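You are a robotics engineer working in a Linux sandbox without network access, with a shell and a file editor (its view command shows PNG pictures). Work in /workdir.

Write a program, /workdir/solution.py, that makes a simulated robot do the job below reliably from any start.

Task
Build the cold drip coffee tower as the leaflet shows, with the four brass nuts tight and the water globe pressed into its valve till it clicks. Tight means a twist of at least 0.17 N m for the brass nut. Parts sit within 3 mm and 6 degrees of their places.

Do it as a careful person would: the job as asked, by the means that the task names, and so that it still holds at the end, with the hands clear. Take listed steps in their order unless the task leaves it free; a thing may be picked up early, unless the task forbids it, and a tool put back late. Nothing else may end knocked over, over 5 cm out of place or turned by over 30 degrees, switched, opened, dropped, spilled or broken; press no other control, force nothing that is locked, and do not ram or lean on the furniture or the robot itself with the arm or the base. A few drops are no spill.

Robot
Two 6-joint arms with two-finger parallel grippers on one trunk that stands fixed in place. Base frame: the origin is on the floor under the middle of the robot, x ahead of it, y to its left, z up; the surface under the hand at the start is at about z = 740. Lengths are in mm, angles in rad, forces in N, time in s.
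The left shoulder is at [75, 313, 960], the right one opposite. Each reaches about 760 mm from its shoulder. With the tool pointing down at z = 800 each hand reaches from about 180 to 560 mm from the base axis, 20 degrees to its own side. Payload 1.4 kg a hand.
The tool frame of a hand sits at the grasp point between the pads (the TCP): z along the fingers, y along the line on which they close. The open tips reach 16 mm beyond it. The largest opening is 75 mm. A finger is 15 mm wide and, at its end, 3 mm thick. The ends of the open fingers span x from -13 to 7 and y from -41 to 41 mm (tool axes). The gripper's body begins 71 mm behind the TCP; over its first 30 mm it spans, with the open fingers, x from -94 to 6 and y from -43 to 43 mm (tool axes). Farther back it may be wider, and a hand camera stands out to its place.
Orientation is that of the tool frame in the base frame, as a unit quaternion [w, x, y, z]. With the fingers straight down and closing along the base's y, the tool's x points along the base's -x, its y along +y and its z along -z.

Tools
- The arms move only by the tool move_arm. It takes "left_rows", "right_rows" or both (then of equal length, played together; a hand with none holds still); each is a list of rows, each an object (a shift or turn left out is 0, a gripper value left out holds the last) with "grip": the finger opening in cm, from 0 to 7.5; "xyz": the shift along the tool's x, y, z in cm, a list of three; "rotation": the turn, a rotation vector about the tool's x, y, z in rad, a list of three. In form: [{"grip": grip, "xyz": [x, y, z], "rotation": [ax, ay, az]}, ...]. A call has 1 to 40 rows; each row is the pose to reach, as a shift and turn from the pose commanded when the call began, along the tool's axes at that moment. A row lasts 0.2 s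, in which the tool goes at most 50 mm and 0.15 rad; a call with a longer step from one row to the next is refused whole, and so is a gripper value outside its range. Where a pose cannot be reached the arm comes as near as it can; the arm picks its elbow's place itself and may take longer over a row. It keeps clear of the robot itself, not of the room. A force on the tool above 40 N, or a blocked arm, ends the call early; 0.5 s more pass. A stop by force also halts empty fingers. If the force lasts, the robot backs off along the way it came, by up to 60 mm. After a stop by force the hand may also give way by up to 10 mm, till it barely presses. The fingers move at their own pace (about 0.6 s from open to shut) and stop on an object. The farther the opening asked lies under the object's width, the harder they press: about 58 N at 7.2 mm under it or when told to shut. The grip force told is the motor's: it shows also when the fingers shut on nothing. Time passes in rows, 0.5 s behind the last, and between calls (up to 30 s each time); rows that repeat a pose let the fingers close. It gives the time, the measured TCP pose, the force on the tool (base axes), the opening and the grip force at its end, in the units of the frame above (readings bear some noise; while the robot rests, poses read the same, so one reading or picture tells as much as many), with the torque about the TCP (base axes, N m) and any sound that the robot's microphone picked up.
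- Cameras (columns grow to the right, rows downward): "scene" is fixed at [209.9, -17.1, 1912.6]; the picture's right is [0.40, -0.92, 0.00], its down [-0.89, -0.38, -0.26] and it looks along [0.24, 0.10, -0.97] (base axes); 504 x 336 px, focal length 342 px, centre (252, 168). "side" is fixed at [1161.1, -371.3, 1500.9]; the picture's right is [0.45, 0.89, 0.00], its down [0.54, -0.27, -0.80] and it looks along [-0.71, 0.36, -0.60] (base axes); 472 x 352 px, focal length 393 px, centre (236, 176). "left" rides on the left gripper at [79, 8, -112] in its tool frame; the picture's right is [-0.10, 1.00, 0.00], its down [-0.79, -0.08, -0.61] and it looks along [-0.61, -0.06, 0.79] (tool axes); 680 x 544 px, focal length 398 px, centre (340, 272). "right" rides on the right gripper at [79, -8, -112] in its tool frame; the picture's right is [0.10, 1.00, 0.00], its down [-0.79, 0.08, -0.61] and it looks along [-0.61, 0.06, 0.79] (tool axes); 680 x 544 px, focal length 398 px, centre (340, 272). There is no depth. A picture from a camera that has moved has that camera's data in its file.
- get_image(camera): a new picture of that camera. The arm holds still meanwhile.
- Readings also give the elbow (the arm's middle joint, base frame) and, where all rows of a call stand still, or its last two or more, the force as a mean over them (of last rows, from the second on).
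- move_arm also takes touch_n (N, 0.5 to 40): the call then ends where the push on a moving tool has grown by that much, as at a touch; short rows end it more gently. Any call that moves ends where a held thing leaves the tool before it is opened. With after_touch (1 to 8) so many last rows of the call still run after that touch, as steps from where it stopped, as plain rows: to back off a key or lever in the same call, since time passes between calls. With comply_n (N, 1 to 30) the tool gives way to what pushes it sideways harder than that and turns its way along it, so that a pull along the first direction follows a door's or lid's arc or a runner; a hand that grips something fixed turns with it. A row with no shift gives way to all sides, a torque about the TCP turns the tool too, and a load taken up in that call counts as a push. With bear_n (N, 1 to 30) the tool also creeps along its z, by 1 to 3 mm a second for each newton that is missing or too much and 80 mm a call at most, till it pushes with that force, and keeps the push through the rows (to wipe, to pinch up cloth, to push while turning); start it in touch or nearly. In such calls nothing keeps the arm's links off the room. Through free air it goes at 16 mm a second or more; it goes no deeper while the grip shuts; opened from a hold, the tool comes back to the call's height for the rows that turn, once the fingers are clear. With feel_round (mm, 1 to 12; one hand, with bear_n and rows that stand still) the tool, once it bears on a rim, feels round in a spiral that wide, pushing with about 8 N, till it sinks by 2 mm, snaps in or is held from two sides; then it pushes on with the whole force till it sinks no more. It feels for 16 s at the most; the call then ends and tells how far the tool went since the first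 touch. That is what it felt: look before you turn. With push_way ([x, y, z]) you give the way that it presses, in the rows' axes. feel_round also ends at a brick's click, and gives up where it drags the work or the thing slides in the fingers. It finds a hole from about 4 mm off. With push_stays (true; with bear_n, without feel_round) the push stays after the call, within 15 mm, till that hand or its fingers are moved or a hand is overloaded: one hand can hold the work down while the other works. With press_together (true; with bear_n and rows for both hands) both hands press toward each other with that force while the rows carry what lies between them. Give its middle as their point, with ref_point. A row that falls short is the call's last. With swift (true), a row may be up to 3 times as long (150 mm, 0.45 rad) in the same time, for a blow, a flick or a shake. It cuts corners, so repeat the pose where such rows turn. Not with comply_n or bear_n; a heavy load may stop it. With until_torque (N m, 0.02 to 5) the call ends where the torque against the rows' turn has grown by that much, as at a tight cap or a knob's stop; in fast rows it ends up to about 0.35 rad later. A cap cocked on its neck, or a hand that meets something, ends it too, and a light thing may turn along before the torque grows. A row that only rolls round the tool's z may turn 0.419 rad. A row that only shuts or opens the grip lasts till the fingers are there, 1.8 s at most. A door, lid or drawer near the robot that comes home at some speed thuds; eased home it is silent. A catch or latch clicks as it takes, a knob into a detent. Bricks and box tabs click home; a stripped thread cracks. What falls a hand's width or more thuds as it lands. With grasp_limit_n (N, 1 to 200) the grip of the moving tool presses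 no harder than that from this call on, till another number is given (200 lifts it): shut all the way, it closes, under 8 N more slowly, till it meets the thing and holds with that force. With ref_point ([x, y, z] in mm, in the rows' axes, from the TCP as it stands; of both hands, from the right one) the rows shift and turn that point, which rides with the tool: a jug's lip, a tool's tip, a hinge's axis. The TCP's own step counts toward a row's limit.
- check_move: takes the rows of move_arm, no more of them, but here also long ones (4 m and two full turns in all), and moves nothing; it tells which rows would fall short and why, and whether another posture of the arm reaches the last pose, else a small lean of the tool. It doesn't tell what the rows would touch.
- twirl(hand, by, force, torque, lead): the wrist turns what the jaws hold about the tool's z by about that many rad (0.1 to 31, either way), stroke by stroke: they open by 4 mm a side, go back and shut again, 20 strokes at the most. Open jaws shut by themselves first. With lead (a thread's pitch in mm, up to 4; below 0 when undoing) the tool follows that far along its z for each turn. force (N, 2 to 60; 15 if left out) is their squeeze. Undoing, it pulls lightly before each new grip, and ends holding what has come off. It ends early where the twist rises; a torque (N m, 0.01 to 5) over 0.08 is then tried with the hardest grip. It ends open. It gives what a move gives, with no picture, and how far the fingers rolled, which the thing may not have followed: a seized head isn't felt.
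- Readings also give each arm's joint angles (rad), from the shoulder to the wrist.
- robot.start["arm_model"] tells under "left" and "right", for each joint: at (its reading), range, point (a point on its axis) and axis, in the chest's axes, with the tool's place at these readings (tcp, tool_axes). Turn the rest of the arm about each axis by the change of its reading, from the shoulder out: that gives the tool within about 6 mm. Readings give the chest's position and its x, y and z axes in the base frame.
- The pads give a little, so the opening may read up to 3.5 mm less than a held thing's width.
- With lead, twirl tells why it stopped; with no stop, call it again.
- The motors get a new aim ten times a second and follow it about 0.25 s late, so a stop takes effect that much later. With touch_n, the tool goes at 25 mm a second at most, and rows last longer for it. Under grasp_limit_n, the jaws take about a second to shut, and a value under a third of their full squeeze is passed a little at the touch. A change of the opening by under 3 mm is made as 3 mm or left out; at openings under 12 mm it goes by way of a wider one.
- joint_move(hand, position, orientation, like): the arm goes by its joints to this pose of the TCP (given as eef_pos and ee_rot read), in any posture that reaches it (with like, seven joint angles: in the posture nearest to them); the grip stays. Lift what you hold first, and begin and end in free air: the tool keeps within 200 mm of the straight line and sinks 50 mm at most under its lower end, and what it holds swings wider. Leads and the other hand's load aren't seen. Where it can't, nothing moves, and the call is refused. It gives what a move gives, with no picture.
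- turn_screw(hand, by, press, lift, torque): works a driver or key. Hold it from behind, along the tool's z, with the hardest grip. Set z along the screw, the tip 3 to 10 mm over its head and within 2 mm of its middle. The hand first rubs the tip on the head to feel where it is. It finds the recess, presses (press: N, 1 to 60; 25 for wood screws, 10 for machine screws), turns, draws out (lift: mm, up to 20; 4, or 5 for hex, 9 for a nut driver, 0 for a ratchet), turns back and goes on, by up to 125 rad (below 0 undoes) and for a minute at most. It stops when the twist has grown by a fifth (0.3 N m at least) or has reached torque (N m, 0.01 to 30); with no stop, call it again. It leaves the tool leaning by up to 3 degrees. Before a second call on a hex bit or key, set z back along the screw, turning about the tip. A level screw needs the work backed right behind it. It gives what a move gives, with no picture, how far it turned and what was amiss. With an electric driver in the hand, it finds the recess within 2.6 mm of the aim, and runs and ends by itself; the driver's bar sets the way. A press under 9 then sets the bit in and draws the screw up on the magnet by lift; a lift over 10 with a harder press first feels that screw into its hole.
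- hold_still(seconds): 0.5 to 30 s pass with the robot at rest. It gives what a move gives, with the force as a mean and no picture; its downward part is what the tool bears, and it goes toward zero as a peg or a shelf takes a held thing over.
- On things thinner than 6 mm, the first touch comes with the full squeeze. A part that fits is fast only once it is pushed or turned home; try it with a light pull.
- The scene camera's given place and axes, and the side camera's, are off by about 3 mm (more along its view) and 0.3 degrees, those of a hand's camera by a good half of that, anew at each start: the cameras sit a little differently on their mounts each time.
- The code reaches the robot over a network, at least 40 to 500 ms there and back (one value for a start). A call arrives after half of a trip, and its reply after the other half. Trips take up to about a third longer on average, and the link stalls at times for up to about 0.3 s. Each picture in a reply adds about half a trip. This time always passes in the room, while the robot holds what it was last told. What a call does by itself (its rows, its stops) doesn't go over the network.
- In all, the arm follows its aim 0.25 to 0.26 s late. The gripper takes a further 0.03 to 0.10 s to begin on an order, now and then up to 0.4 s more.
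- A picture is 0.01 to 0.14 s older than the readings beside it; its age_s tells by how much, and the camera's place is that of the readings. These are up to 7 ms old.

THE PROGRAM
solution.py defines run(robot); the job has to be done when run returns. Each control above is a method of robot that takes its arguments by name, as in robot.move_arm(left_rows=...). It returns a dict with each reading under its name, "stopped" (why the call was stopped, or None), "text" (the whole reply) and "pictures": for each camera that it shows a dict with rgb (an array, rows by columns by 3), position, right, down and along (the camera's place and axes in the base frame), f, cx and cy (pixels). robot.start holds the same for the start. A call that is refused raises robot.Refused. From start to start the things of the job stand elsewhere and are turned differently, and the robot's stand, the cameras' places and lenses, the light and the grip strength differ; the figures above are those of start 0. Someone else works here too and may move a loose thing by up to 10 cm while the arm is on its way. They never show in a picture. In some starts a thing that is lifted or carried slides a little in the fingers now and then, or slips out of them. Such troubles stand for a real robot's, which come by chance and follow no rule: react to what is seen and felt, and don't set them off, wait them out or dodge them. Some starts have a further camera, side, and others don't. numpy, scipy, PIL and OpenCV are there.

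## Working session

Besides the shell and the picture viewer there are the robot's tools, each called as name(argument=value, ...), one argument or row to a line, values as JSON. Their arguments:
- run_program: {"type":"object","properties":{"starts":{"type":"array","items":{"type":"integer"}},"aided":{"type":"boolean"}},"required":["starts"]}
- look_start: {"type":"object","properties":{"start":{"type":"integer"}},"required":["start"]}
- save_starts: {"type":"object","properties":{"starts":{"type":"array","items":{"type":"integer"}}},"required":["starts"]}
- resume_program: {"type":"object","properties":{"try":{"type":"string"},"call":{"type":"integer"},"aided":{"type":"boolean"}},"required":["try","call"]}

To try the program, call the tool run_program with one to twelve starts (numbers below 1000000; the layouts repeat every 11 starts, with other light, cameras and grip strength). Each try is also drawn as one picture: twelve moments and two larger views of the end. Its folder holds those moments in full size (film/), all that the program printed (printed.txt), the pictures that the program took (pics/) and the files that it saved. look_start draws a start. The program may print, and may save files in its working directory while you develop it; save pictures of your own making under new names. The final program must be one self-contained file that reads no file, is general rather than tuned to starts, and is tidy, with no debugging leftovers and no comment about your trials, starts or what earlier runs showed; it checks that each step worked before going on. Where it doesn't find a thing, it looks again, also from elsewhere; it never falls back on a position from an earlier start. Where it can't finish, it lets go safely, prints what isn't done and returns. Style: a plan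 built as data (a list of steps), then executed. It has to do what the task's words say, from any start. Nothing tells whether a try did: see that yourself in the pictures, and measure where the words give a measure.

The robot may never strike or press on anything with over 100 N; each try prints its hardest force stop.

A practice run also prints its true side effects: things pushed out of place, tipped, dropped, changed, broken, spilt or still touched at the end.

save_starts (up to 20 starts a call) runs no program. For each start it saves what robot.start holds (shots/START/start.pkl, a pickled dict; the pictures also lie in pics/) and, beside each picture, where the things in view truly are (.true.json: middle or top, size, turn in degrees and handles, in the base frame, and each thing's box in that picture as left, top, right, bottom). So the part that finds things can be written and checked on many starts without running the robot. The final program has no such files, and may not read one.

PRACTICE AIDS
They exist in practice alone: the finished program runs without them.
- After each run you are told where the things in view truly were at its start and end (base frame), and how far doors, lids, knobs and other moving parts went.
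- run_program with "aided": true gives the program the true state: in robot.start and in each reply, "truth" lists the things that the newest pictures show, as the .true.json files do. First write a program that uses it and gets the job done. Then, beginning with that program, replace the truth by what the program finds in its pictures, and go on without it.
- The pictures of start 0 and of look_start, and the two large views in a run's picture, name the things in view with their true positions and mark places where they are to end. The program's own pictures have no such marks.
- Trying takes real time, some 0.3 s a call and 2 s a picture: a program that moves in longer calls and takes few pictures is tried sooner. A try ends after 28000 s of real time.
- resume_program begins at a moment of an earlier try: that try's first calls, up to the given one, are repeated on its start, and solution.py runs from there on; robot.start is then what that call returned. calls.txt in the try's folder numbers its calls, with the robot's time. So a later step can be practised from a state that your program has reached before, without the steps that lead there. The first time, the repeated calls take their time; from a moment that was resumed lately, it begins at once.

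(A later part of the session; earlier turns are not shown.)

```bash
cd /workdir; cat src/f_arm.py src/g_room.py
```

```text
# ---------------------------------------------------------------------------------- the arms

def clearances(points, obstacles):
    """For each row of points, a lower bound of its distance from the obstacles, up to 60 mm."""
    size = min(points.shape[1], 24)
    groups = points[:, np.minimum(np.arange(-(-points.shape[1] // size) * size), points.shape[1] - 1)].reshape(-1, size, 3)
    middles = groups.mean(1)
    spans = np.linalg.norm(groups - middles[:, None], axis=2).max(1)
    balls = np.array([np.r_[apply(T, solid.middle), solid.radius] for solid, T in obstacles]).reshape(-1, 4)
    near = cdist(balls[:, :3], middles) < balls[:, 3:] + spans + 60
    least = np.full(len(groups), 60.0)
    for k in np.flatnonzero(near.any(1)):
        solid, back, which = obstacles[k][0], inv(obstacles[k][1]), np.flatnonzero(near[k])
        which = which[solid.distance(apply(back, middles[which])) < spans[which] + least[which]]
        least[which] = np.minimum(least[which], solid.distance(apply(back, groups[which])).min(1))
    return least.reshape(len(points), -1).min(1)


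def solids(pieces):
    return [(solid, T) for shape, T in pieces for solid in shape.solids]


def between(A, B, share):
    return pose(A[:3, :3] @ exp(share * log(inv(A) @ B))[:3, :3], A[:3, 3] + share * (B[:3, 3] - A[:3, 3]))


class Arm:
    """Moves one arm. Poses are true ones; joint vectors are readings, which lie off the command under load."""

    FRICTION = np.array([4.4, 12.0, 9.0, 8.0, 6.8, 6.8]) / 1000
    STIFFNESS = np.array([80.0, 80, 80, 10, 10, 10]) * 1000
    LEVER = np.array([450.0, 450, 400, 300, 220, 150])
    MARGIN = 28.0

    def __init__(self, world, side):
        self.world, self.side, self.model = world, side, ArmModel(world.belief, side)
        self.camera = Body(world.belief, side, None, self.model, mount(side), [1.2] * 3 + [0.003] * 3)
        self.fingers, self.palm, self.wrist = {s: finger_shape(s) for s in (1, -1)}, palm_shape(side), wrist_shape()
        self.links = link_shape((0, 0, 0), (0, 0, UPPER_ARM)), link_shape((-30, 0, 0), FOREARM)
        self.held, self.command, self.in_step, self.parked, self.bias = None, None, False, False, np.zeros(6)

    def read(self, reply):
        q = np.delete(reply[self.side + "_joint angles"], 2)
        tcp, S = forward(self.side, q)[:3, 3], screws(self.side, q)
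        J = S[:3] + np.cross(S[3:].T, tcp).T
        self.model.moved_to(q + J.T @ np.linalg.solve(J @ J.T + 1e5 * np.eye(3), reply[self.side + "_eef_pos"] - tcp))
        self.opening, self.force = reply[self.side + "_gripper_width"], np.array(reply[self.side + "_ft_force"])
        self.torque = np.array(reply[self.side + "_torque"])

    @property
    def q(self):
        return self.model.q

    def pose(self):
        return self.model.pose()

    def pieces(self, q=None, opening=None):
        """The shapes of the arm, from the shoulder out, with their poses."""
        F, half = self.model.frames(q), (self.opening if opening is None else opening) / 2
        return [(self.links[0], F[1]), (self.links[1], F[2]), (self.wrist, F[3]), (self.palm, F[6])] + \
               [(finger, F[6] @ at(0, s * half, 0)) for s, finger in self.fingers.items()]

    def clearance(self, qs, obstacles, opening=None, load=None, which=np.s_[1:]):
        """How far pieces of the arm and its load (a shape and its pose in the tool frame) stay from the obstacles."""
        rows = []
        for q in qs:
            pieces = self.pieces(q, opening)
            pieces = pieces[which] + ([(load[0], pieces[3][1] @ load[1])] if load else [])
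            rows.append(np.vstack([apply(T, shape.skin()) for shape, T in pieces]))
        return clearances(np.array(rows), obstacles)

    def length(self, steps):
        """About how far the hand goes with these changes of the joints."""
        return np.linalg.norm(steps * self.LEVER, axis=-1)

    def detours(self, ends, spread, rng):
        """Random postures over and beside the way between two, the nearest first. A load stays over the table."""
        tools = [forward(self.side, q) for q in ends]
        near, far = self.world.edge + 35 if self.held else 200, max(T[0, 3] for T in tools) + 30
        wide = max(480, *(abs(T[1, 3]) for T in tools)) + 1
        poses = [shifted(T, spread * (rng.uniform(0, 240) * UP - rng.uniform(0, 160) * unit(T[:3, 2] * (1, 1, 0))))
                 for T in tools * 8]
        for share in np.clip(rng.uniform(-0.3, 1.3, 50), 0, 1):
            T = forward(self.side, ends[0] + (ends[1] - ends[0]) * share)
            T = shifted(T, spread * rng.uniform((-200, -130, -30), (40, 130, 240)))
            poses.append(T @ exp(spread * np.r_[0, 0, 0, 0, rng.uniform(-0.5, 0.3), 0]))
        solutions = [inverse(self.side, T) for T in poses if near < T[0, 3] < far and abs(T[1, 3]) < wide]
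        return sorted((q for q, room in solutions if room > 0.06), key=lambda q: self.length(q - ends).sum())

    def route(self, goal, rounds):
        """Waypoints from here to the goal that keep clear of everything; None if none are found."""
        obstacles, load = self.world.obstacles(self), self.held and (self.held.shape, self.held.T)
        ends = np.array([self.q, goal])
        slack = self.clearance(ends, obstacles, load=load) - 3

        def clear(a, b):
            qs = np.linspace(a, b, int(self.length(b - a) / 18) + 4)
            away = self.length(qs[:, None] - ends)
            needed = np.minimum((slack + 0.1 * np.maximum(away - 100, 0.3 * away)).min(1), self.MARGIN)
            return all((self.clearance(qs[k::4], obstacles, load=load) >= needed[k::4]).all() for k in (2, 0, 1, 3))

        def shortened(way):
            skip = next((k for k in range(len(way) - 1, 1, -1) if clear(way[0], way[k])), 1)
            return way if len(way) < 3 else way[:1] + shortened(way[skip:])

        if clear(*ends):
            return list(ends)
        trees, rng = ([[ends[0]]], [[ends[1]]]), np.random.default_rng(0)
        for spread in (0.4, 0.7, 1, 1, 1.3, 1.6)[:rounds]:
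            for q in self.detours(ends, spread, rng):
                if self.clearance([q], obstacles, load=load)[0] > self.MARGIN:
                    nearest = [sorted(tree, key=lambda way: self.length(way[-1] - q))[:2] for tree in trees]
                    ways = [next((way + [q] for way in near if clear(way[-1], q)), None) for near in nearest]
                    if all(ways):
                        return shortened(ways[0] + ways[1][-2::-1])
                    for tree, way in zip(trees, ways):
                        tree += [way] if way else []
        return None

    def send(self, commands, grip=None, **options):
        """Plays joint commands as rows, one for each (more where a step is too long), with one opening or one each."""
        steps, last, pace = [], self.command, 3 if options.get("swift") else 1
        for q, opening in zip(commands, np.broadcast_to(grip, len(commands))):
            step = log(inv(forward(self.side, last)) @ forward(self.side, q))
            n = int(max(np.linalg.norm(step[:3]) / 44, np.linalg.norm(step[3:]) / 0.135) / pace) + 1
            steps += [(k, opening) for k in np.linspace(last, q, n + 1)[1:]]
            last = q
        for first in range(0, len(steps), 40):
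            back, rows = inv(forward(self.side, self.command)), []
            for self.command, opening in steps[first:first + 40]:
                x = log(back @ forward(self.side, self.command))
                rows.append({"xyz": (x[:3] / 10).tolist(), "rotation": x[3:].tolist()})
                if opening is not None:
                    rows[-1]["grip"] = float(np.clip(opening, 0, 75)) / 10
            reply = self.world.call("move_arm", **{self.side + "_rows": rows}, **options)
            if reply["stopped"] or "out of reach" in reply["text"]:
                note("STOP", self.side, reply["stopped"], self.opening, self.force, reply.get("heard"))
                self.command, self.in_step = self.q, False
                break
        if self.held and self.opening < self.held.kind.width - 6:
            part, self.held = self.held, None
            part.put(None, at(*part.middle()[:2], TABLE, yaw_of(part.pose())), ON_TABLE)
            part.doubted = True
            raise Trouble(f"the {part.name} slipped from the fingers")
        return reply

    def synchronise(self):
        """After a stop the robot's own command is unknown; this sets it to where the arm stands."""
        if not self.in_step:
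            self.command, T = self.q, forward(self.side, self.q)
            with contextlib.suppress(self.world.robot.Refused):
                self.world.call("joint_move", hand=self.side, position=T[:3, 3].tolist(), like=np.insert(self.q, 2, 0).tolist(),
                                orientation=np.roll(Rotation.from_matrix(T[:3, :3]).as_quat(), 1).tolist())
            self.in_step = True

    def holding(self, q, push=(0, 0, 0), twist=0.0):
        """The command that holds the joints at q, with the load, while the load or the fingertips push and twist."""
        point, weight = (self.held.T[:3, 3], self.held.kind.weight) if self.held else (TIPS, 0)
        return q + self.bias + self.give(q, point, weight * UP + push, twist)

    def give(self, q, point, force, twist=0.0):
        """How far the joints lag when a point of the tool exerts a force and a twist about the vertical."""
        true = q + self.model.joint_errors(q)
        moment = np.cross(apply(forward(self.side, true), point), force) + twist * UP
        return screws(self.side, true).T @ np.r_[force, moment] / self.STIFFNESS

    def leading(self, start, qs, push=(0, 0, 0), twist=0.0):
        """Commands that lead the joints through these readings, going beyond them by what the friction takes."""
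        trail, commands = start, []
        for q in qs:
            trail = np.clip(trail, q - 0.002, q + 0.002)
            commands.append(self.holding(q, push, twist) + self.FRICTION * (q - trail) / 0.002)
        return commands + commands[-1:]

    def follow(self, qs, push=(0, 0, 0), **options):
        start = self.q
        reply = self.send(self.leading(start, qs, push), **options)
        if not np.any(push) and not reply["stopped"]:
            self.bias += 0.2 * np.clip(qs[-1] - self.q, -0.01, 0.01) * (np.abs(qs[-1] - start) > 0.02)
        return reply

    def shake(self, T, push=(0, 0, 0), twist=0.0):
        """Rocks the joints, less and less, so that their friction lets them come to rest at a pose."""
        command, rock = self.holding(self.reach(T), push, twist), self.FRICTION * (1, 1, -1, -1, -1, 1)
        self.send([command] + [command + rock * size * (-1) ** k for k, size in enumerate(np.linspace(2.1, 1, 8))] + [command])

    def settle(self, T, point, within=0.7):
        """Brings a point of the tool to its place in free air as exactly as the joints allow."""
        for _ in range(3):
            self.shake(T)
            miss = apply(self.pose(), point) - apply(T, point)
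            if np.linalg.norm(miss * (1, 1, 0.4)) < within:
                return
            self.bias += 0.6 * np.clip(self.reach(T) - self.q, -0.02, 0.02)

    def reach(self, T):
        q, room = self.model.solve(T)
        if room < 0.02:
            raise Trouble(f"a place is beyond the {self.side} arm")
        return q

    def travel(self, T, **options):
        """Goes to a pose through free air; the other arm makes way if it has to."""
        goal, other, way = self.reach(T), self.world.other(self), None
        if not other.parked and self.clearance([goal], solids(other.pieces()))[0] > 50:
            way = self.route(goal, 2)
        if way is None:
            other.park()
        self.ride(way or self.route(goal, 6), **options)

    def park(self):
        """Takes an empty hand to the side, out of the other arm's way and out of the scene camera's view."""
        if not (self.parked or self.held):
            s = SIDE[self.side]
            self.ride(self.route(self.reach(hand_pose((215, -s * 500, 1020), -s * 0.9, 0.35)), 6))
            self.parked = True

    def ride(self, way, **options):
        if way is None:
            raise Trouble(f"no clear way for the {self.side} arm")
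        self.synchronise()
        self.parked, qs = False, []
        for a, b in zip(way, way[1:]):
            n = int(self.length(b - a) / 45) + 3
            qs += [a + (b - a) * (1 - np.cos(np.pi * k / n)) / 2 for k in range(1, n + 1)]
        if self.follow(qs, **options)["stopped"]:
            raise Trouble(f"the {self.side} arm was stopped on its way")

    def line(self, *poses, step=12.0, **options):
        """Moves the tool along straight lines, by so many mm a row."""
        qs, A = [], self.pose()
        for B in poses:
            x = log(inv(A) @ B)
            n = int(max(np.linalg.norm(x[:3]), 150 * np.linalg.norm(x[3:])) / step) + 1
            qs += [self.reach(between(A, B, k / n)) for k in range(1, n + 1)]
            A = B
        return self.follow(qs, **options)

    def rise(self, height, **options):
        self.synchronise()
        return self.line(shifted(self.pose(), height * UP), **options)

    def back_off(self):
        """After a mishap, renews the hold on a load, or else frees the fingers from whatever they are at."""
        if self.held:
            self.grip(0)
        elif self.clearance([self.q], self.world.obstacles(self), which=np.s_[4:])[0] < 12:
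            self.grip(self.opening + 12)
            self.rise(25, step=6)

    def grip(self, opening):
        """Moves the fingers while the joints are at ease."""
        self.synchronise()
        return self.send([self.holding(self.q)] * 3, grip=opening)


# ---------------------------------------------------------------------------------- the room

# Spreads of a shift and a turn.
ON_TABLE = np.array([9, 9, 0.15, 0.001, 0.001, 0.06])
FALLEN = np.array([9, 9, 0.7, 0.02, 0.02, 0.22])
LEANING = np.array([9, 9, 7, 0.1, 0.1, 0.06])
NUDGED = np.array([0.7, 0.7, 0, 0, 0, 0.005])
SEATED = np.array([0.5, 0.5, 0.4, 0.004, 0.004, 0.01])
ASKEW = np.array([3, 3, 5, 0.05, 0.05, 0.05])
IN_RACK = np.array([0.5, 0.5, 0.2, 0.006, 0.006, 0.02])
IN_HAND = np.array([0.8, 0.4, 0.8, 0.008, 0.02, 0.008])
SLID = np.array([0.8, 0.8, 1.6, 0.022, 0.022, 0.008])
FLOOR = np.diag(np.square([0.12, 0.12, 0.12, 0.001, 0.001, 0.001]))


class World:
    """The robot, its cameras and the things on the table."""

    def __init__(self, robot):
        self.robot, self.belief, self.parts, self.mishaps = robot, Belief(), [], 0
        self.arms = {side: Arm(self, side) for side in SIDE}
        self.views = {name: View(picture) for name, picture in robot.start["pictures"].items()}
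        self.cameras = {name: self.arms[name].camera if name in SIDE else
                        Body(self.belief, name, None, None, view.place, [3, 3, 5] + [0.005] * 3)
                        for name, view in self.views.items()}
        self.table = Solid(box((-200, 1500), (-1200, 1200), (TABLE - 300, TABLE)))
        self.furniture = [self.table, Solid(box((-100, 115), (-420, 420), (TABLE, 1010)))]
        self.edge = None
        for arm in self.arms.values():
            arm.read(robot.start)

    def call(self, name, **arguments):
        reply = getattr(self.robot, name)(**arguments)
        for arm in self.arms.values() if "left_eef_pos" in reply else ():
            arm.read(reply)
        return reply

    def add(self, name, carrier, T, sigma):
        self.parts.append(Part(self.belief, name, carrier, T, sigma))
        return self.parts[-1]

    def all(self, *names):
        return [part for part in self.parts if part.name in names]

    def other(self, arm):
        return next(other for other in self.arms.values() if other is not arm)

    def loaded_arm(self):
        return next((arm for arm in self.arms.values() if arm.held), None)

    def park(self):
        for arm in sorted(self.arms.values(), key=lambda arm: -arm.pose()[2, 3]):
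            arm.park()

    def obstacles(self, arm=None, but=()):
        """Solids with their poses; with an arm, those that it could hit, the other arm among them."""
        pieces = [(part.shape, part.pose()) for part in self.parts if part not in but and not (arm and part is arm.held)]
        pieces += self.other(arm).pieces() if arm else []
        return [(solid, np.eye(4)) for solid in self.furniture if solid not in but] + solids(pieces)

    def screens(self, camera, part, arms=None):
        """What may hide a part from a camera at this pose; arms, if given, are their pieces."""
        pieces = [(other.shape, other.pose()) for other in self.parts if other is not part]
        pieces += arms or [piece for arm in self.arms.values() for piece in arm.pieces()]
        back = inv(camera)
        middle = apply(back, part.middle())
        size = np.linalg.norm(part.points() - part.middle(), axis=1).max() + 40
        screens = [(solid, back @ T) for solid, T in solids(pieces) if solid.opaque]
        points = np.array([apply(T, solid.middle) for solid, T in screens])
        shares = np.clip(points @ middle / (middle @ middle), 0, 1)
        apart = np.linalg.norm(points - np.outer(shares, middle), axis=1) - shares * size
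        return [screen for screen, gap in zip(screens, apart) if gap < screen[0].radius]

    def in_sight(self, name, part, camera=None, arms=None):
        """The points along a part's edges that a camera should see."""
        camera = self.cameras[name].pose() if camera is None else camera
        edges = self.views[name].visible(part.shape, inv(camera) @ part.pose(), self.screens(camera, part, arms))
        return apply(part.pose(), edges[:, :3])

    def picture(self, name):
        self.views[name] = View(self.call("get_image", camera=name)["pictures"][name], self.views[name])

    def seek(self, name, part):
        """Looks for a part in a camera's last picture. Returns the fit, if any, and how it depends on the filter's state."""
        camera, W = self.cameras[name], part.pose()
        H = adjoint(inv(W)) @ (part.jacobian() - camera.jacobian())
        screens = self.screens(camera.pose(), part)
        fit = self.views[name].search(part.shape, inv(camera.pose()) @ W, H @ self.belief.P @ H.T + FLOOR, screens)
        report(self.views[name], camera, part, fit, screens)
        return (fit if fit and fit.score >= part.kind.least and fit.surprise < 40 else None), H

    def observe(self, name, part, least=0.0):
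        """Looks for a part in a camera's last picture and lets the filter learn from it. Returns whether it was found."""
        fit, H = self.seek(name, part)
        if not fit or fit.score < least:
            return False
        ray = fit.points.mean(0) - inv(fit.X)[:3, 3]
        size = np.sqrt(np.linalg.eigvalsh(np.cov(fit.points.T))[1] + 1)
        depth = np.r_[ray * np.linalg.norm(ray) / self.views[name].f * 0.15 / size, 0, 0, 0]
        share = min(1.0, 60 / len(fit.points))
        self.belief.update(H, fit.info * share, fit.pull * share, FLOOR + np.outer(depth, depth))
        return True

    def look(self, name, *wanted):
        """Takes a picture, gets its bearings from the large things in it, and returns the parts that it found."""
        self.picture(name)
        marks = [part for part in self.parts if part.kind.landmark and part not in wanted
                 and not part.root().doubted and not part.doubted and not isinstance(part.carrier, ArmModel)]
        marks = sorted(((len(self.in_sight(name, part)), part) for part in marks), key=lambda mark: -mark[0])
        return [part for count, part in marks[:5] if count > 60 and self.observe(name, part, 0.52)] + \
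               [part for part in wanted if self.observe(name, part)]

    def likeliest(self, name, part, guesses):
        """Tries rival guesses at a part's place on a camera's last picture, and returns them bettered, the best first.

        A guess is its score so far, a carrier, a pose on it, and that pose's spread.
        """
        before, tried = (part.carrier, part.T, self.belief.P.copy()), []
        for score, carrier, T, sigma in guesses:
            part.put(carrier, T, sigma)
            fit = self.seek(name, part)[0]
            if fit:
                score, T = score + fit.score - 0.004 * fit.surprise, T @ exp(self.belief.P[part.span, part.span] @ fit.tug)
            tried.append((score, carrier, T, sigma))
        part.carrier, part.T, self.belief.P = before
        return sorted(tried, key=lambda guess: -guess[0])
```

```bash
cd /workdir; cat src/h_find.py src/j_base.py
```

```text
# ---------------------------------------------------------------------------- finding things

LOOSE = ["base", "pillar rack", "glass rack", "shelf", "shelf", "carafe", "lid", "filter", "nut", "nut", "nut", "nut"]
RACKS = {"pillar rack": [(name, (x, y, 19)) for name, y in (("dark pillar", -25), ("pale pillar", 25)) for x in SLOTS],
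         "glass rack": [("cup", (-85, 0, 40)), ("valve", (-5, 0, 40)), ("globe", (80, 0, 40))]}


def apart(a, b):
    """The level distance between two points."""
    return np.linalg.norm(a[:2] - b[:2])


def worth(world, arm, q, groups, point, radius):
    """How well a hand's camera sees each of these groups of parts around a point, with the joints at q."""
    camera, arms = arm.model.pose(q) @ arm.camera.T, world.other(arm).pieces() + arm.pieces(q)
    seen = [sum(np.sum(cdist([point], world.in_sight(arm.side, part, camera, arms)) < radius) for part in group)
            for group in groups]
    return np.prod(np.add(seen, 1.0) ** (1 / max(len(seen), 1))) / max(np.linalg.norm(camera[:3, 3] - point), 200)


def face(world, arm, groups, point, radius=200, avoid=(), anew=False):
    """Brings a hand's camera to where it sees groups of parts around a point well. Returns whether there is such a place."""
    obstacles, lens = world.obstacles(arm) + list(avoid), world.views[arm.side]
    radial = np.arctan2(*(point - shoulder(arm.side))[1::-1])
    rng, choices = np.random.default_rng(world.mishaps), []
    for k in range(1200):
        T = hand_pose((0, 0, 0), radial + rng.uniform(-0.9, 0.9), rng.uniform(0, 1.3))
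        ray = unit(np.r_[(rng.uniform((140, 70), (540, 200)) - lens.centre) / lens.f, 1])
        T = shifted(T, point - apply(T @ arm.camera.T, ray * rng.uniform(220, 400)))
        q, room = arm.model.solve(T)
        if room > 0.15 and T[0, 3] > 200 and arm.length(q - arm.q) > 120 * anew and arm.clearance([q], obstacles)[0] > 52:
            choices.append((worth(world, arm, q, groups, point, radius) / (1 + np.linalg.norm(q - arm.q) / 6), k, T))
            if len(choices) == 25:
                break
    stay = not anew and arm.clearance([arm.q], obstacles)[0] > 35
    if choices and not (stay and worth(world, arm, arm.q, groups, point, radius) > 0.8 * max(choices)[0]):
        arm.travel(max(choices)[2])
    return bool(choices)


def nearest_arm(world, point):
    """The nearer arm of those that are free."""
    return min(world.arms.values(), key=lambda arm: (arm.held is not None, apart(point, shoulder(arm.side))))


def lookouts(world, near):
    """Takes pictures of the table, from above and then with the hands around a place, and yields each camera's name."""
    world.park()
    for name in sorted(set(world.cameras) - set(SIDE)):
        world.picture(name)
        yield name
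    for spot in sorted(box((380, 580), (-420, -140, 140, 420), (TABLE,)), key=lambda spot: apart(spot, near)):
        arm = nearest_arm(world, spot)
        if face(world, arm, [], spot, anew=True):
            world.look(arm.side)
            yield arm.side


def candidates(world, camera, shape, but=(), tops=()):
    """Places on the table, or on these tops, where a shape's colours show and no known thing is: the best first."""
    view, eye = world.views[camera], world.cameras[camera].pose()
    found = view.sweep(shape, eye, (570, 0), (310, 580))
    for top in tops:
        slab, W = top.shape.solids[0], top.pose()
        found += [(merit, T) for merit, T in view.sweep(shape, eye, W[:2, 3], (125, 125), apply(W, slab.hull.points)[:, 2].max())
                  if slab.distance(apply(inv(W), T[:3, 3] - 3 * UP)) < 0]
    taken = world.obstacles(but=[*but, *world.furniture])
    return [T for _, T in sorted(found, key=lambda place: -place[0]) if clearances(apply(T, [[8 * UP]]), taken)[0] > 5]


def rests(part, T):
    """Guesses at how a part lies at a place: in one of its rests, or else leaning on something."""
    shape, guesses = part.shape, []
    for lean in part.kind.rests:
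        tipped = 0 < lean < np.pi
        for yaw in np.arange(0, 2 * np.pi, np.pi if shape.period else np.pi / 4) if tipped else [0]:
            guesses.append((-0.12 * (lean > 0), None, T @ at(0, 0, 0, yaw) @ shape.lying(lean), FALLEN if tipped else ON_TABLE))
    return guesses + [(-0.25, None, shifted(T, 8 * UP), LEANING) for _, _, T, _ in guesses[:2] if shape.period]


def places(world, part):
    """Goes looking for a missed part, and yields rival guesses for each place where it may be."""
    last, middle, stack = part.pose(), part.middle(), [other for other in world.parts if other.root() is part]
    tops = world.all("shelf", "base", *RACKS) if part.name == "nut" else []
    for carrier, T in [(part.carrier, part.T)] if part.carrier else [part.home, part.bound]:
        if carrier and apart((carrier.pose() @ T)[:3, 3], middle) < 30:
            yield [(0, carrier, T, ASKEW)]
    for count, camera in enumerate(lookouts(world, middle)):
        found = candidates(world, camera, part.shape, [part, *stack], tops) if part.shape.paints else []
        for T in sorted(found[:6], key=lambda T: apart(T[:3, 3], middle))[:3]:
            turn = yaw_of(inv(last) @ T)
            yield rests(part, T @ at(0, 0, 0, wrap(turn, part.shape.period) - turn) if stack[1:] else T)
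        if count == 0 and not part.carrier:
            yield [(0, None, last, ON_TABLE)] + rests(part, at(*middle[:2], TABLE, yaw_of(last)))


def confirm(world, part, guesses):
    """Looks at a place from two sides and takes the best of the guesses at how a part is there. Returns whether it holds."""
    part.put(*guesses[0][1:])
    arm = nearest_arm(world, part.middle())
    for anew in (False, True):
        if face(world, arm, [[part]], part.middle(), anew=anew):
            world.look(arm.side)
            guesses = world.likeliest(arm.side, part, guesses)[:8]
            part.put(*guesses[0][1:])
    note("confirm", part.name, part.middle(), np.degrees(lean_of(part.pose())), [round(float(g[0]), 2) for g in guesses[:4]])
    others = world.obstacles(but=[*world.furniture, *(other for other in world.parts if other.root() is part.root())])
    part.doubted = guesses[0][0] < 1.6 * part.kind.least or clearances(np.array([[part.middle()]]), others)[0] < 0
    if not part.doubted:
        world.observe(arm.side, part)
    return not part.doubted


def refind(world, part):
    last = part.carrier, part.T, ASKEW if part.carrier else ON_TABLE
    for guesses in places(world, part):
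        if confirm(world, part, guesses):
            part.fitted &= part.carrier is last[0]
            return
        part.put(*last)
    raise Trouble(f"the {part.name} is nowhere to be seen")


def take_stock(world):
    """Follows up the things that are missed, or that the scene camera shows to have been moved on the table."""
    for arm in world.arms.values():
        arm.back_off()
    world.park()
    world.picture("scene")
    for part in world.parts:
        if part.carrier is None and part.kind.holds and part.shape.paints:
            found = candidates(world, "scene", part.shape, [part])
            part.doubted |= 18 < min((apart(T[:3, 3], part.middle()) for T in found), default=0) < 130
    for part in world.parts:
        if part.doubted:
            refind(world, part)


def survey(world):
    """Finds everything on the table."""
    unknown = Solid(box((280, 1000), (-600, 600), (TABLE, TABLE + 175)))
    world.furniture[2:] = [unknown]
    missing = list((Counter(LOOSE) - Counter(part.name for part in world.parts)).elements())
    for camera in lookouts(world, SITE):
        for name in list(missing):
            for T in candidates(world, camera, KINDS[name].shape)[:1]:
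                part = world.add(name, None, T, ON_TABLE)
                for rider, spot in RACKS.get(name, ()):
                    world.add(rider, part, at(*spot), IN_RACK)
                world.observe(camera, part)
                part.loosen(ON_TABLE * (0.7 if name in RACKS else 0.2))
                missing.remove(name)
        if not missing:
            break
    else:
        raise Trouble(f"a {missing[0]} is nowhere to be seen")
    world.edge = world.views["scene"].table_edge(world.cameras["scene"].pose())
    behind = max(shelf.points()[:, 0].max() for shelf in world.all("shelf")) + 15
    leaflet = np.vstack([box((behind, 1100), (80, 600), (TABLE,)), box((behind + 90, 1100), (80, 600), (1050,))])
    world.furniture[2:] = [Solid(leaflet)]


def calibrate(world):
    """Lets each hand learn its errors from a few views."""
    for side, names in (("left", ("base", "pillar rack", "shelf")), ("right", ("base", "glass rack", "lid"))):
        arm = world.arms[side]
        for name in names:
            mark = world.all(name)[0]
            face(world, arm, [[mark]], mark.middle())
            small = [part for part in world.parts if not part.kind.landmark and len(world.in_sight(side, part)) > 30]
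            mark.doubted |= mark not in world.look(side, *small)
        arm.park()
    take_stock(world)


# ------------------------------------------------------------- bringing the base within reach

SITE, SITE_YAW = np.array([412.0, 0.0, TABLE]), -1.05
GYRATION = 75.0


def facing(base):
    """The base's pose with its long axis to the robot's right, as the leaflet has it."""
    return base.pose() @ at(0, 0, 0, np.pi * (base.pose()[1, 0] > 0))


def towed(T, pin, end):
    """The poses that the base goes through when a point of it is pulled straight to a place."""
    poses, way = [T], end - apply(T, pin)
    n = int(np.linalg.norm(way) / 12) + 1
    for _ in range(n):
        x, y, _ = T[:3, :3] @ pin
        R = rz((x * way[1] - y * way[0]) / n / (GYRATION ** 2 + pin @ pin)) @ T[:3, :3]
        T = pose(R, apply(T, pin) + way / n - R @ pin)
        poses.append(T)
    return poses


def pinches(corner):
    """Tool poses in the base's frame with one fingertip in a corner hole and the other on a side next to it."""
    x, y, _ = corner
    for tilt, heading in itertools.product(np.radians((30, 37, 44, 51)), np.arange(4) * np.pi / 2):
        wall = (x, np.sign(y) * 56.3) if abs(np.cos(heading)) > 0.5 else (np.sign(x) * 81.3, y)
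        tip = at(*wall, 22.6 - 5.5 * np.sin(2 * tilt), heading) @ at(-5.5 * np.cos(2 * tilt), 0, 0)
        yield tip @ hand_pose((0, 0, 0), 0, tilt) @ at(-7, 0, -16)


def choose_pinch(world, corner, track, obstacles):
    """The cost, arm and tool pose that suit a tow best."""
    best = np.inf, None, None
    for arm, grip in itertools.product(world.arms.values(), pinches(corner)):
        cost = 0.0
        for T in (track[0], track[-1], track[len(track) // 2]):
            cost += strain(arm, T @ grip, 30, 19, obstacles, best[0] - cost) if cost < best[0] else np.inf
        best = (cost, arm, grip) if cost < best[0] else best
    return best


def plan_tow(world, base):
    """Up to two pulls, each a corner and the base's track, that bring the base nearest to the site. Nuts are ignored."""
    start, skin = facing(base), base.shape.skin()[::3]
    plans = [[]]
    for offset, (first, second) in itertools.product(box(range(0, 120, 14), range(-56, 70, 14), (0,)), itertools.permutations(CORNERS[1::2])):
        site = at(*SITE + offset, SITE_YAW)
        whole = towed(start, first, apply(site, first))
        plans.append([(first, whole)])
        plans += [[(first, whole[:k + 1]), (second, towed(whole[k], second, apply(site, second)))] for k in range(2, len(whole), 3)]

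    def cost(plan):
        end = plan[-1][1][-1] if plan else start
        return np.linalg.norm(end[:3, 3] - SITE) / 12 + abs(yaw_of(end) - SITE_YAW) / 0.2 + 2 * len(plan)

    obstacles = world.obstacles(but=[base, *world.all("nut")])
    things = world.obstacles(but=[base, world.table, *world.all("nut")])
    for plan in sorted(plans, key=cost):
        points = np.array([apply(T, skin) for T in [start] + [T for _, track in plan for T in track]])
        room = clearances(points, things)
        free = points[-1, :, 0].min() > world.edge - 15 and room[-1] > 18 and room.min() > min(room[0] - 4, 8)
        if not plan or (free and all(choose_pinch(world, *pull, obstacles)[0] < np.inf for pull in plan)):
            return plan


def tow(world, base, corner, track):
    """Takes the base by the wall of a corner hole and pulls it, letting it swing in behind."""
    cost, arm, grip = choose_pinch(world, corner, track, world.obstacles(but=[base]))
    if cost == np.inf:
        raise Trouble("the base is out of reach")
    note("drag", arm.side, cost, np.degrees(np.arccos(-grip[2, 2])), grip[:3, 3], track[-1][:2, 3], np.degrees(yaw_of(track[-1])))
    pin = apply(grip, (7, 0, 16)) * (1, 1, 0)
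    end = apply(track[-1], pin)
    arm.travel(shifted(facing(base) @ grip, 35 * UP), grip=18.5)
    base.loosen(NUDGED)
    if base not in world.look(arm.side, base):
        raise base.missed()
    arm.line(shifted(facing(base) @ grip, 11 * UP), step=5)
    world.look(arm.side, base)
    arm.settle(shifted(facing(base) @ grip, 11 * UP), TIPS, 1.0)
    arm.line(facing(base) @ grip, step=2.5)
    arm.shake(facing(base) @ grip, -3 * UP)
    arm.send([arm.command] * 3, grip=0)
    note("pinch", arm.opening, (arm.pose() - facing(base) @ grip)[:3, 3])
    force, held, left = 5.0, 8 < arm.opening < 14, [np.inf] * 3
    for _ in range(len(track) + 3):
        way = end - apply(facing(base), pin)
        left.append(np.linalg.norm(way))
        if not held or left[-1] < 7 or left[-1] > left[-4] - 5:
            break
        poses, in_hand = [T @ grip for T in towed(facing(base), pin, end)[1:3]], inv(arm.pose()) @ base.pose()
        arm.line(*poses, step=5, push=force * unit(way) - 3 * UP)
        lag = poses[-1][:3, 3] - arm.pose()[:3, 3]
        force, held = np.clip(force + 0.2 * lag @ unit(way), 2, 14), arm.opening > 8
        if held:
            T = arm.pose() @ in_hand
            base.put(None, at(*T[:2, 3], TABLE, yaw_of(T)), [3, 3, 0.15, 0.001, 0.001, 0.05])
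            held = base in world.look(arm.side, base) and (arm.pose() - base.pose() @ grip)[2, 3] < 7
            note("slip", force, arm.opening, (arm.pose() - facing(base) @ grip)[:3, 3], facing(base)[:2, 3], np.degrees(yaw_of(facing(base))))
    arm.grip(18.5)
    arm.rise(35, step=6)
    base.loosen(4 * NUDGED)
    if base not in world.look(arm.side, base):
        raise base.missed()
    note("base at", base.pose()[:3, 3], np.degrees(yaw_of(facing(base))))


def bring_base(world):
    """Pulls the base to where the hands can reach the top of the tower."""
    base, arm = world.all("base")[0], world.loaded_arm()
    if arm:
        put_down(world, arm, *arm.held.home)
        take_stock(world)
    for _ in range(6):
        plan, start = plan_tow(world, base), base.middle()
        if not plan:
            break
        lane = solids((base.shape, T) for _, track in plan for T in track)
        for nut in sorted(world.all("nut"), key=lambda nut: nut.middle()[0]):
            if clearances(np.array([[nut.middle()]]), lane)[0] < 35:
                set_aside(world, nut, lane=lane)
        tow(world, base, *plan[0])
        if apart(base.middle(), start) < 8 and apart(base.middle(), SITE) < 45:
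            break
    base.turn_about(facing(base))
    return base
```

```bash
cd /workdir; cat src/i_hand.py
```

```text
# ------------------------------------------------------------------- picking up and putting down

def turns(shape):
    """The turns about its axis that leave a shape as it was."""
    return [at(0, 0, 0, a) for a in np.arange(0, 2 * np.pi - 1e-3, shape.period or np.pi / 12)]


def headroom(part, W, grip):
    """How far a hand must rise from its grip on a part at a pose, be it to clear the part or to unseat it."""
    return max(apply(W, part.shape.skin())[:, 2].max() - (W @ grip)[2, 3] + 20, part.kind.entry + 14)


def strain(arm, T, lift, opening, obstacles, bound=np.inf):
    """How hard it is for a hand to come straight down to a pose; infinite where it can't, or beyond the bound."""
    qs, rooms = zip(*(arm.model.solve(shifted(T, height * UP)) for height in (4, lift / 2, lift)))
    cost = 0.08 / max(min(rooms), 1e-3) + 0.4 * (qs[0][4] - np.pi / 2) ** 2 + 0.15 * qs[0][5] ** 2
    if min(rooms) < 0.07 or cost > bound:
        return np.inf
    fingers = arm.clearance(qs[:2], obstacles, opening, which=np.s_[4:]).min()
    rest = arm.clearance(qs, obstacles, which=np.s_[1:4]).min()
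    return cost + max(3 / fingers - 0.6, 0) + max(8 / rest - 0.3, 0) if fingers > 2 and rest > 5 else np.inf


def easiest(arm, part, W, grip, obstacles, pressing=False):
    """The least strain of a grip on a part at a pose, and the like turn of the part that has it.

    For pressing, the wrist should give little.
    """
    symmetries, lift = turns(part.shape), headroom(part, W, grip)
    best, solutions = (np.inf, 0), [inverse(arm.side, W @ turn @ grip) for turn in symmetries]
    for k in sorted(range(len(solutions)), key=lambda k: -solutions[k][1]):
        (q, room), T = solutions[k], W @ symmetries[k] @ grip
        if room > 0 and abs(T[2, 1]) < 0.45:
            extra = 5 * abs(T[2, 1]) + (np.abs(arm.give(q, TIPS, 120 * UP)).max() if pressing else 0)
            best = min(best, (extra + strain(arm, T, lift, part.kind.opening, obstacles, best[0] - extra), k))
    return best[0], symmetries[best[1]]


def choose_grip(world, part, start, seat):
    """The cost, arm and tool pose (in the part's frame) that best suit a part both at its start and at its seat."""
    kind, obstacles, best = part.kind, world.obstacles(but=[part]), (np.inf, None, None)
    for (point, tip, heading, cost), arm, tilt in itertools.product(kind.holds, world.arms.values(), kind.tilts):
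        grip = hand_pose(point, heading, np.radians(tilt)) @ at(*-tip)
        cost += 0.005 * abs(tilt) + 0.4 * sum(side == arm.side and np.allclose(G[2], grip[2]) for side, G in part.tried)
        for W, pressing in ((seat, kind.snaps), (start, False)):
            more, turn = easiest(arm, part, W, grip, obstacles, pressing) if cost < best[0] else (np.inf, None)
            cost += more
        best = (cost, arm, turn @ grip) if cost < best[0] else best
    return best


def pick(world, arm, part, grip):
    kind, lift = part.kind, headroom(part, part.pose(), grip)
    note("fit", part.name, arm.side, 0.0, np.degrees(np.arccos(-grip[2, 2])), grip[:3, 3])
    part.tried.append((arm.side, grip))
    arm.travel(shifted(part.pose() @ grip, lift * UP), grip=kind.opening)
    part.loosen(NUDGED)
    if part not in world.look(arm.side, part):
        raise part.missed()
    arm.line(shifted(part.pose() @ grip, 18 * UP), step=7)
    world.look(arm.side, part)
    arm.line(part.pose() @ grip, step=4)
    miss = log(inv(part.pose() @ grip) @ arm.pose())
    note("pick miss", miss[:3], np.degrees(miss[3:]))
    if np.linalg.norm(miss[:3]) > 1.2:
        arm.settle(part.pose() @ grip, TIPS, 1.0)
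    arm.grip(0)
    miss = log(inv(part.pose() @ grip) @ arm.pose())
    note("closed", arm.opening, miss[:3], np.degrees(miss[3:]))
    if not -5 < arm.opening - kind.width < 3:
        arm.grip(kind.opening)
        arm.rise(lift)
        raise part.missed()
    grip, part.home = grip @ exp(miss * (1, 0, 1, 0, 1, 0)), (part.carrier, part.T)
    part.put(arm.model, inv(grip), IN_HAND, grip)
    arm.held = part
    arm.rise(min(lift, kind.entry + 26), step=4)
    note("lifted", arm.opening, arm.force)


def slides(arm):
    """Guesses at the held part's pose: as it was, or slid down. A shelf is held off its middle, so it tips instead."""
    part = arm.held
    if part.name == "shelf":
        side = np.sign(inv(part.T)[1, 3])
        poses = [part.T @ pose(rx(side * a), (0, side * 60, 0)) @ at(0, -side * 60, 0) for a in np.arange(0, 0.22, 0.05)]
    else:
        most = np.ptp(part.shape.skin(), axis=0).max() / 5
        poses = [shifted(part.T, -way * arm.pose()[2, :3]) for way in (0, -4, *np.arange(4, most, 4))]
    return [(-0.05 * (k > 0), arm.model, T, SLID) for k, T in enumerate(poses)]


def watch(world, arm, guides, both=True):
    """Looks at the held part and the parts that guide it, with its own hand's camera and with the other's. Returns what is seen."""
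    part, seen = arm.held, []
    for camera in [arm.side] + [world.other(arm).side] * (both and bool(guides)):
        seen += world.look(camera, *guides)
        if part not in seen:
            part.loosen(0.3 * IN_HAND, inv(part.T))
            score, *guess = world.likeliest(camera, part, slides(arm))[0]
            change = log(inv(part.T) @ guess[1])
            slid = np.linalg.norm(change[:3]) > 3 or np.linalg.norm(change[3:]) > 0.05
            if score > part.kind.least and (slid or not world.seek(camera, part)[0]):
                note("SLID", camera, part.name, score, change[:3], np.degrees(change[3:]), arm.opening)
                part.put(*guess)
        seen += [part] * world.observe(camera, part)
    return seen


def placed(support, seat):
    return support.pose() @ seat if support else seat


class Approach:
    """Brings the part that an arm holds to a seat on a support (None: in the room)."""

    def __init__(self, world, arm, support, seat):
        self.world, self.arm, self.support, self.seat, self.part, self.kind = world, arm, support, seat, arm.held, arm.held.kind
        self.part.bound, skin = (support, seat), self.part.shape.skin()
        self.foot, self.radius = skin[:, 2].min() * UP, 45 + np.linalg.norm(skin[:, :2], axis=1).max()
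        self.mouth = apply(placed(support, seat), self.foot + self.kind.entry * UP)
        self.guides = [other for other in world.parts if support and other.root() is support.root()
                       and cdist([self.mouth], other.points()).min() < self.radius - 25]

    def goal(self, height=0.0):
        """The tool's pose with the part so high over its seat."""
        T = placed(self.support, self.seat) @ inv(self.part.T)
        return shifted(T, height * UP - self.kind.lead * min(height / self.kind.entry, 1) * unit(T[:3, 2] * (1, 1, 0)))

    def miss(self, height=0.0):
        """How far the part's foot is from where it should be at that height."""
        foot = apply(self.part.T, self.foot)
        return apply(self.arm.pose(), foot) - apply(self.goal(height), foot)

    def orient(self):
        """Chooses the easiest of the like ways in which the part fits. Returns whether there is any."""
        cost, turn = easiest(self.arm, self.part, placed(self.support, self.seat), inv(self.part.T),
                             self.world.obstacles(but=[self.part]), self.kind.snaps)
        self.part.turn_about(self.part.pose() @ inv(turn))
        return cost < np.inf

    def align(self):
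        """Holds the part just over the place where it enters."""
        world, arm, part, above = self.world, self.arm, self.part, self.kind.entry + 5
        arm.travel(self.goal(min(headroom(part, placed(self.support, self.seat), inv(part.T)), self.kind.entry + 26)))
        seen = watch(world, arm, self.guides, both=False)
        if self.guides:
            other = world.other(arm)
            face(world, other, [[part], self.guides], self.mouth, self.radius, solids(arm.pieces(arm.reach(self.goal()))))
            seen += world.look(other.side, *self.guides, part)
            if not any(other.root() is self.support.root() for other in seen):
                raise self.support.root().missed()
        arm.line(self.goal(above), step=4)
        arm.settle(self.goal(above), apply(part.T, self.foot))
        for _ in range(3 if self.guides else 0):
            if part not in watch(world, arm, self.guides):
                raise Trouble(f"the {part.name} can't be made out in the hand")
            off = np.linalg.norm(self.miss(above) * (1, 1, 0.4))
            note("aligned", self.miss(above))
            if off > 1:
                arm.settle(self.goal(above), apply(part.T, self.foot))
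            if off < 2.5:
                break

    def lower(self):
        """Lowers the part, first just into its seat and then home, rocking it where it sticks. Returns how far it stays above."""
        arm, kind = self.arm, self.kind
        for height, enough in [(kind.entry - 6, 3)] * (kind.entry > 10) + [(0, 1.2)]:
            arm.line(self.goal(height), step=2.5)
            for force in kind.push * np.array([0.5, 1, 1, 1.5, 1.5]):
                before = self.miss(height)[2]
                note("gap", self.miss(height), height, arm.force)
                if height and before < enough:
                    break
                arm.shake(self.goal(height + max(before - 2, 0)), -force * UP)
                if self.miss(height)[2] < enough or (force >= kind.push and self.miss(height)[2] > before - 0.4):
                    break
            if self.miss(height)[2] > 4:
                break
        gap = self.miss()[2]
        note("gap", self.miss(), "end", arm.force)
        arm.send([arm.holding(arm.q)] * 2)
        return min(gap, self.miss()[2])

    def release(self):
        arm, part = self.arm, self.part
        part.put(self.support, self.seat, SEATED if self.support else ON_TABLE / 4)
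        arm.held = None
        arm.grip(self.kind.opening)
        arm.rise(part.points()[:, 2].max() - arm.pose()[2, 3] + 20, step=6)


def press(arm):
    """Pushes the held part straight down and eases off again, harder each time. Returns whether it clicked."""
    q, start = arm.q, arm.pose()
    for force in range(16, 45, 4):
        ramp = np.linspace(arm.holding(q), arm.holding(q, -force * UP), force // 4 + 2)
        reply = arm.send([*ramp, ramp[-1], ramp[-1], *ramp[::-1]])
        note("press", force, arm.force, arm.torque, (arm.pose() - start)[:3, 3], np.degrees(log(inv(start) @ arm.pose())[3:]), arm.opening, reply.get("heard"), arm.give(q, TIPS, -force * UP))
        if reply["stopped"]:
            arm.synchronise()
            arm.follow([q])
        if any(sound in reply.get("heard", "") for sound in ("snap", "click")):
            return True
    return False


def seated(part, support, seat):
    miss = log(inv(seat) @ part.T)
    return part.carrier is support and np.linalg.norm(miss[:3]) < 3 and np.linalg.norm(miss[3:]) < 0.09


def place(world, arm, support, seat):
    """Sets the held part into its seat, lets go, and looks whether it is there."""
    way, part, kind = Approach(world, arm, support, seat), arm.held, arm.held.kind
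    if not way.orient():
        put_down(world, arm, *part.home)
        raise Trouble(f"the {part.name} can't be set in as it is held")
    way.align()
    slack = min(3, 0.65 * kind.entry)
    home = -2.5 < way.lower() < slack
    if not home:
        part.loosen(SLID)
        watch(world, arm, way.guides)
        note("not home?", way.miss())
        home = -3 < way.miss()[2] < slack and apart(way.miss(), 0 * UP) < 4
    if not home or kind.snaps and not press(arm):
        arm.rise(kind.entry + 10 - min(way.miss()[2], kind.entry), step=4)
        raise Trouble(f"the {part.name} does not go home")
    part.fitted = kind.snaps
    way.release()
    part.loosen(2.5 * SEATED * (1, 1, 2, 1, 1, 1))
    if part not in world.look(arm.side, part) + world.look(world.other(arm).side, part):
        raise part.missed()
    miss = log(inv(seat) @ part.T)
    note("placed", part.name, miss[:3], np.degrees(miss[3:]))


def put_down(world, arm, carrier, T):
    """Lets go of the held part at a place where it does not have to fit exactly."""
    way = Approach(world, arm, carrier, T)
    note("put down")
    way.orient()
    way.align()
    way.lower()
    way.part.doubted = True
    way.release()


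def free_spots(world, part, lane):
    """Bare spots of the table with room for a part, clear of the lane and apart from each other: the nearest ones."""
    camera, xs, ys = world.cameras["scene"].pose(), np.arange(world.edge + 50, 560, 10), np.arange(-540, 540, 10.0)
    bare = cv2.blur(world.views["scene"].colour_map("table", camera, xs, ys, TABLE), (7, 7)) > 0.6
    spots = np.array([(xs[i], ys[j], TABLE) for i, j in np.argwhere(bare)])
    size, chosen = max(np.ptp(part.shape.skin(), axis=0).max() / 2, 40), []
    room = clearances(spots[:, None] + lathe(size, 5, size / 2, 5, n=12), world.obstacles(but=[part, world.table]) + lane)
    for spot in sorted(spots[room > 15], key=functools.partial(apart, part.middle())):
        chosen += [spot] * all(apart(spot, other) > 20 + 15 * len(chosen) for other in chosen)
    return chosen[:7]


def set_aside(world, part, seat=None, lane=()):
    """Moves a part to a free spot, turning it as near to upright as one grip can, and handy for its seat."""
    spots = free_spots(world, part, list(lane))
    for lean, spare in itertools.product(part.kind.rests[:2], (0, 0.17)):
        choices = []
        for spot, yaw in itertools.product(spots, np.arange(4) * np.pi / 2 if lean else [0]):
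            T = at(*spot, yaw)
            cost, arm, grip = choose_grip(world, part, part.pose(), T @ part.shape.lying(lean + spare))
            if cost < np.inf:
                onward = 0 if seat is None else choose_grip(world, part, T @ part.shape.lying(lean), seat)[0]
                choices.append((cost + min(onward, 6) + apart(spot, part.middle()) / 250, arm, grip, T))
        if choices:
            _, arm, grip, T = min(choices, key=lambda choice: choice[0])
            note("aside", arm.side, T[:3, 3], yaw_of(T), lean, spare)
            pick(world, arm, part, grip)
            part.home = None, T @ part.shape.lying(lean + spare)
            put_down(world, arm, *part.home)
            if not confirm(world, part, rests(part, T)):
                raise part.missed()
            return
    raise Trouble(f"no grip can move the {part.name}")


def fetch(world, parts, seat):
    """Picks up the one of these parts that is easiest to bring to a seat, if need be by way of the table. Returns the arm."""
    for _ in range(4):
        parts = sorted(parts, key=lambda part: apart(part.middle(), seat[:3, 3]) + 300 * lean_of(part.pose()))
        (cost, arm, grip), part = min(((choose_grip(world, part, part.pose(), seat), part) for part in parts[:2]),
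                                      key=lambda choice: choice[0][0])
        if cost < np.inf:
            pick(world, arm, part, grip)
            return arm
        set_aside(world, part, seat)
    raise Trouble(f"no grip takes the {part.name} to its place")


def fit(world, name, support, seat):
    """Brings a part into its seat on the support, going on from wherever a mishap has left it."""
    loose = [part for part in world.all(name) if not part.fitted]
    part = next((part for part in world.all(name) if part.carrier is support and np.linalg.norm((part.T - seat)[:3, 3]) < 40), None)
    if not (part and (part.fitted or seated(part, support, seat) and not part.kind.snaps)):
        arm = world.loaded_arm() or fetch(world, [part] if part else loose, support.pose() @ seat)
        part = arm.held
        place(world, arm, support, seat)
        if not (part.fitted or seated(part, support, seat)):
            raise Trouble(f"the {name} sits askew")
    part.fitted = True
    return part
```

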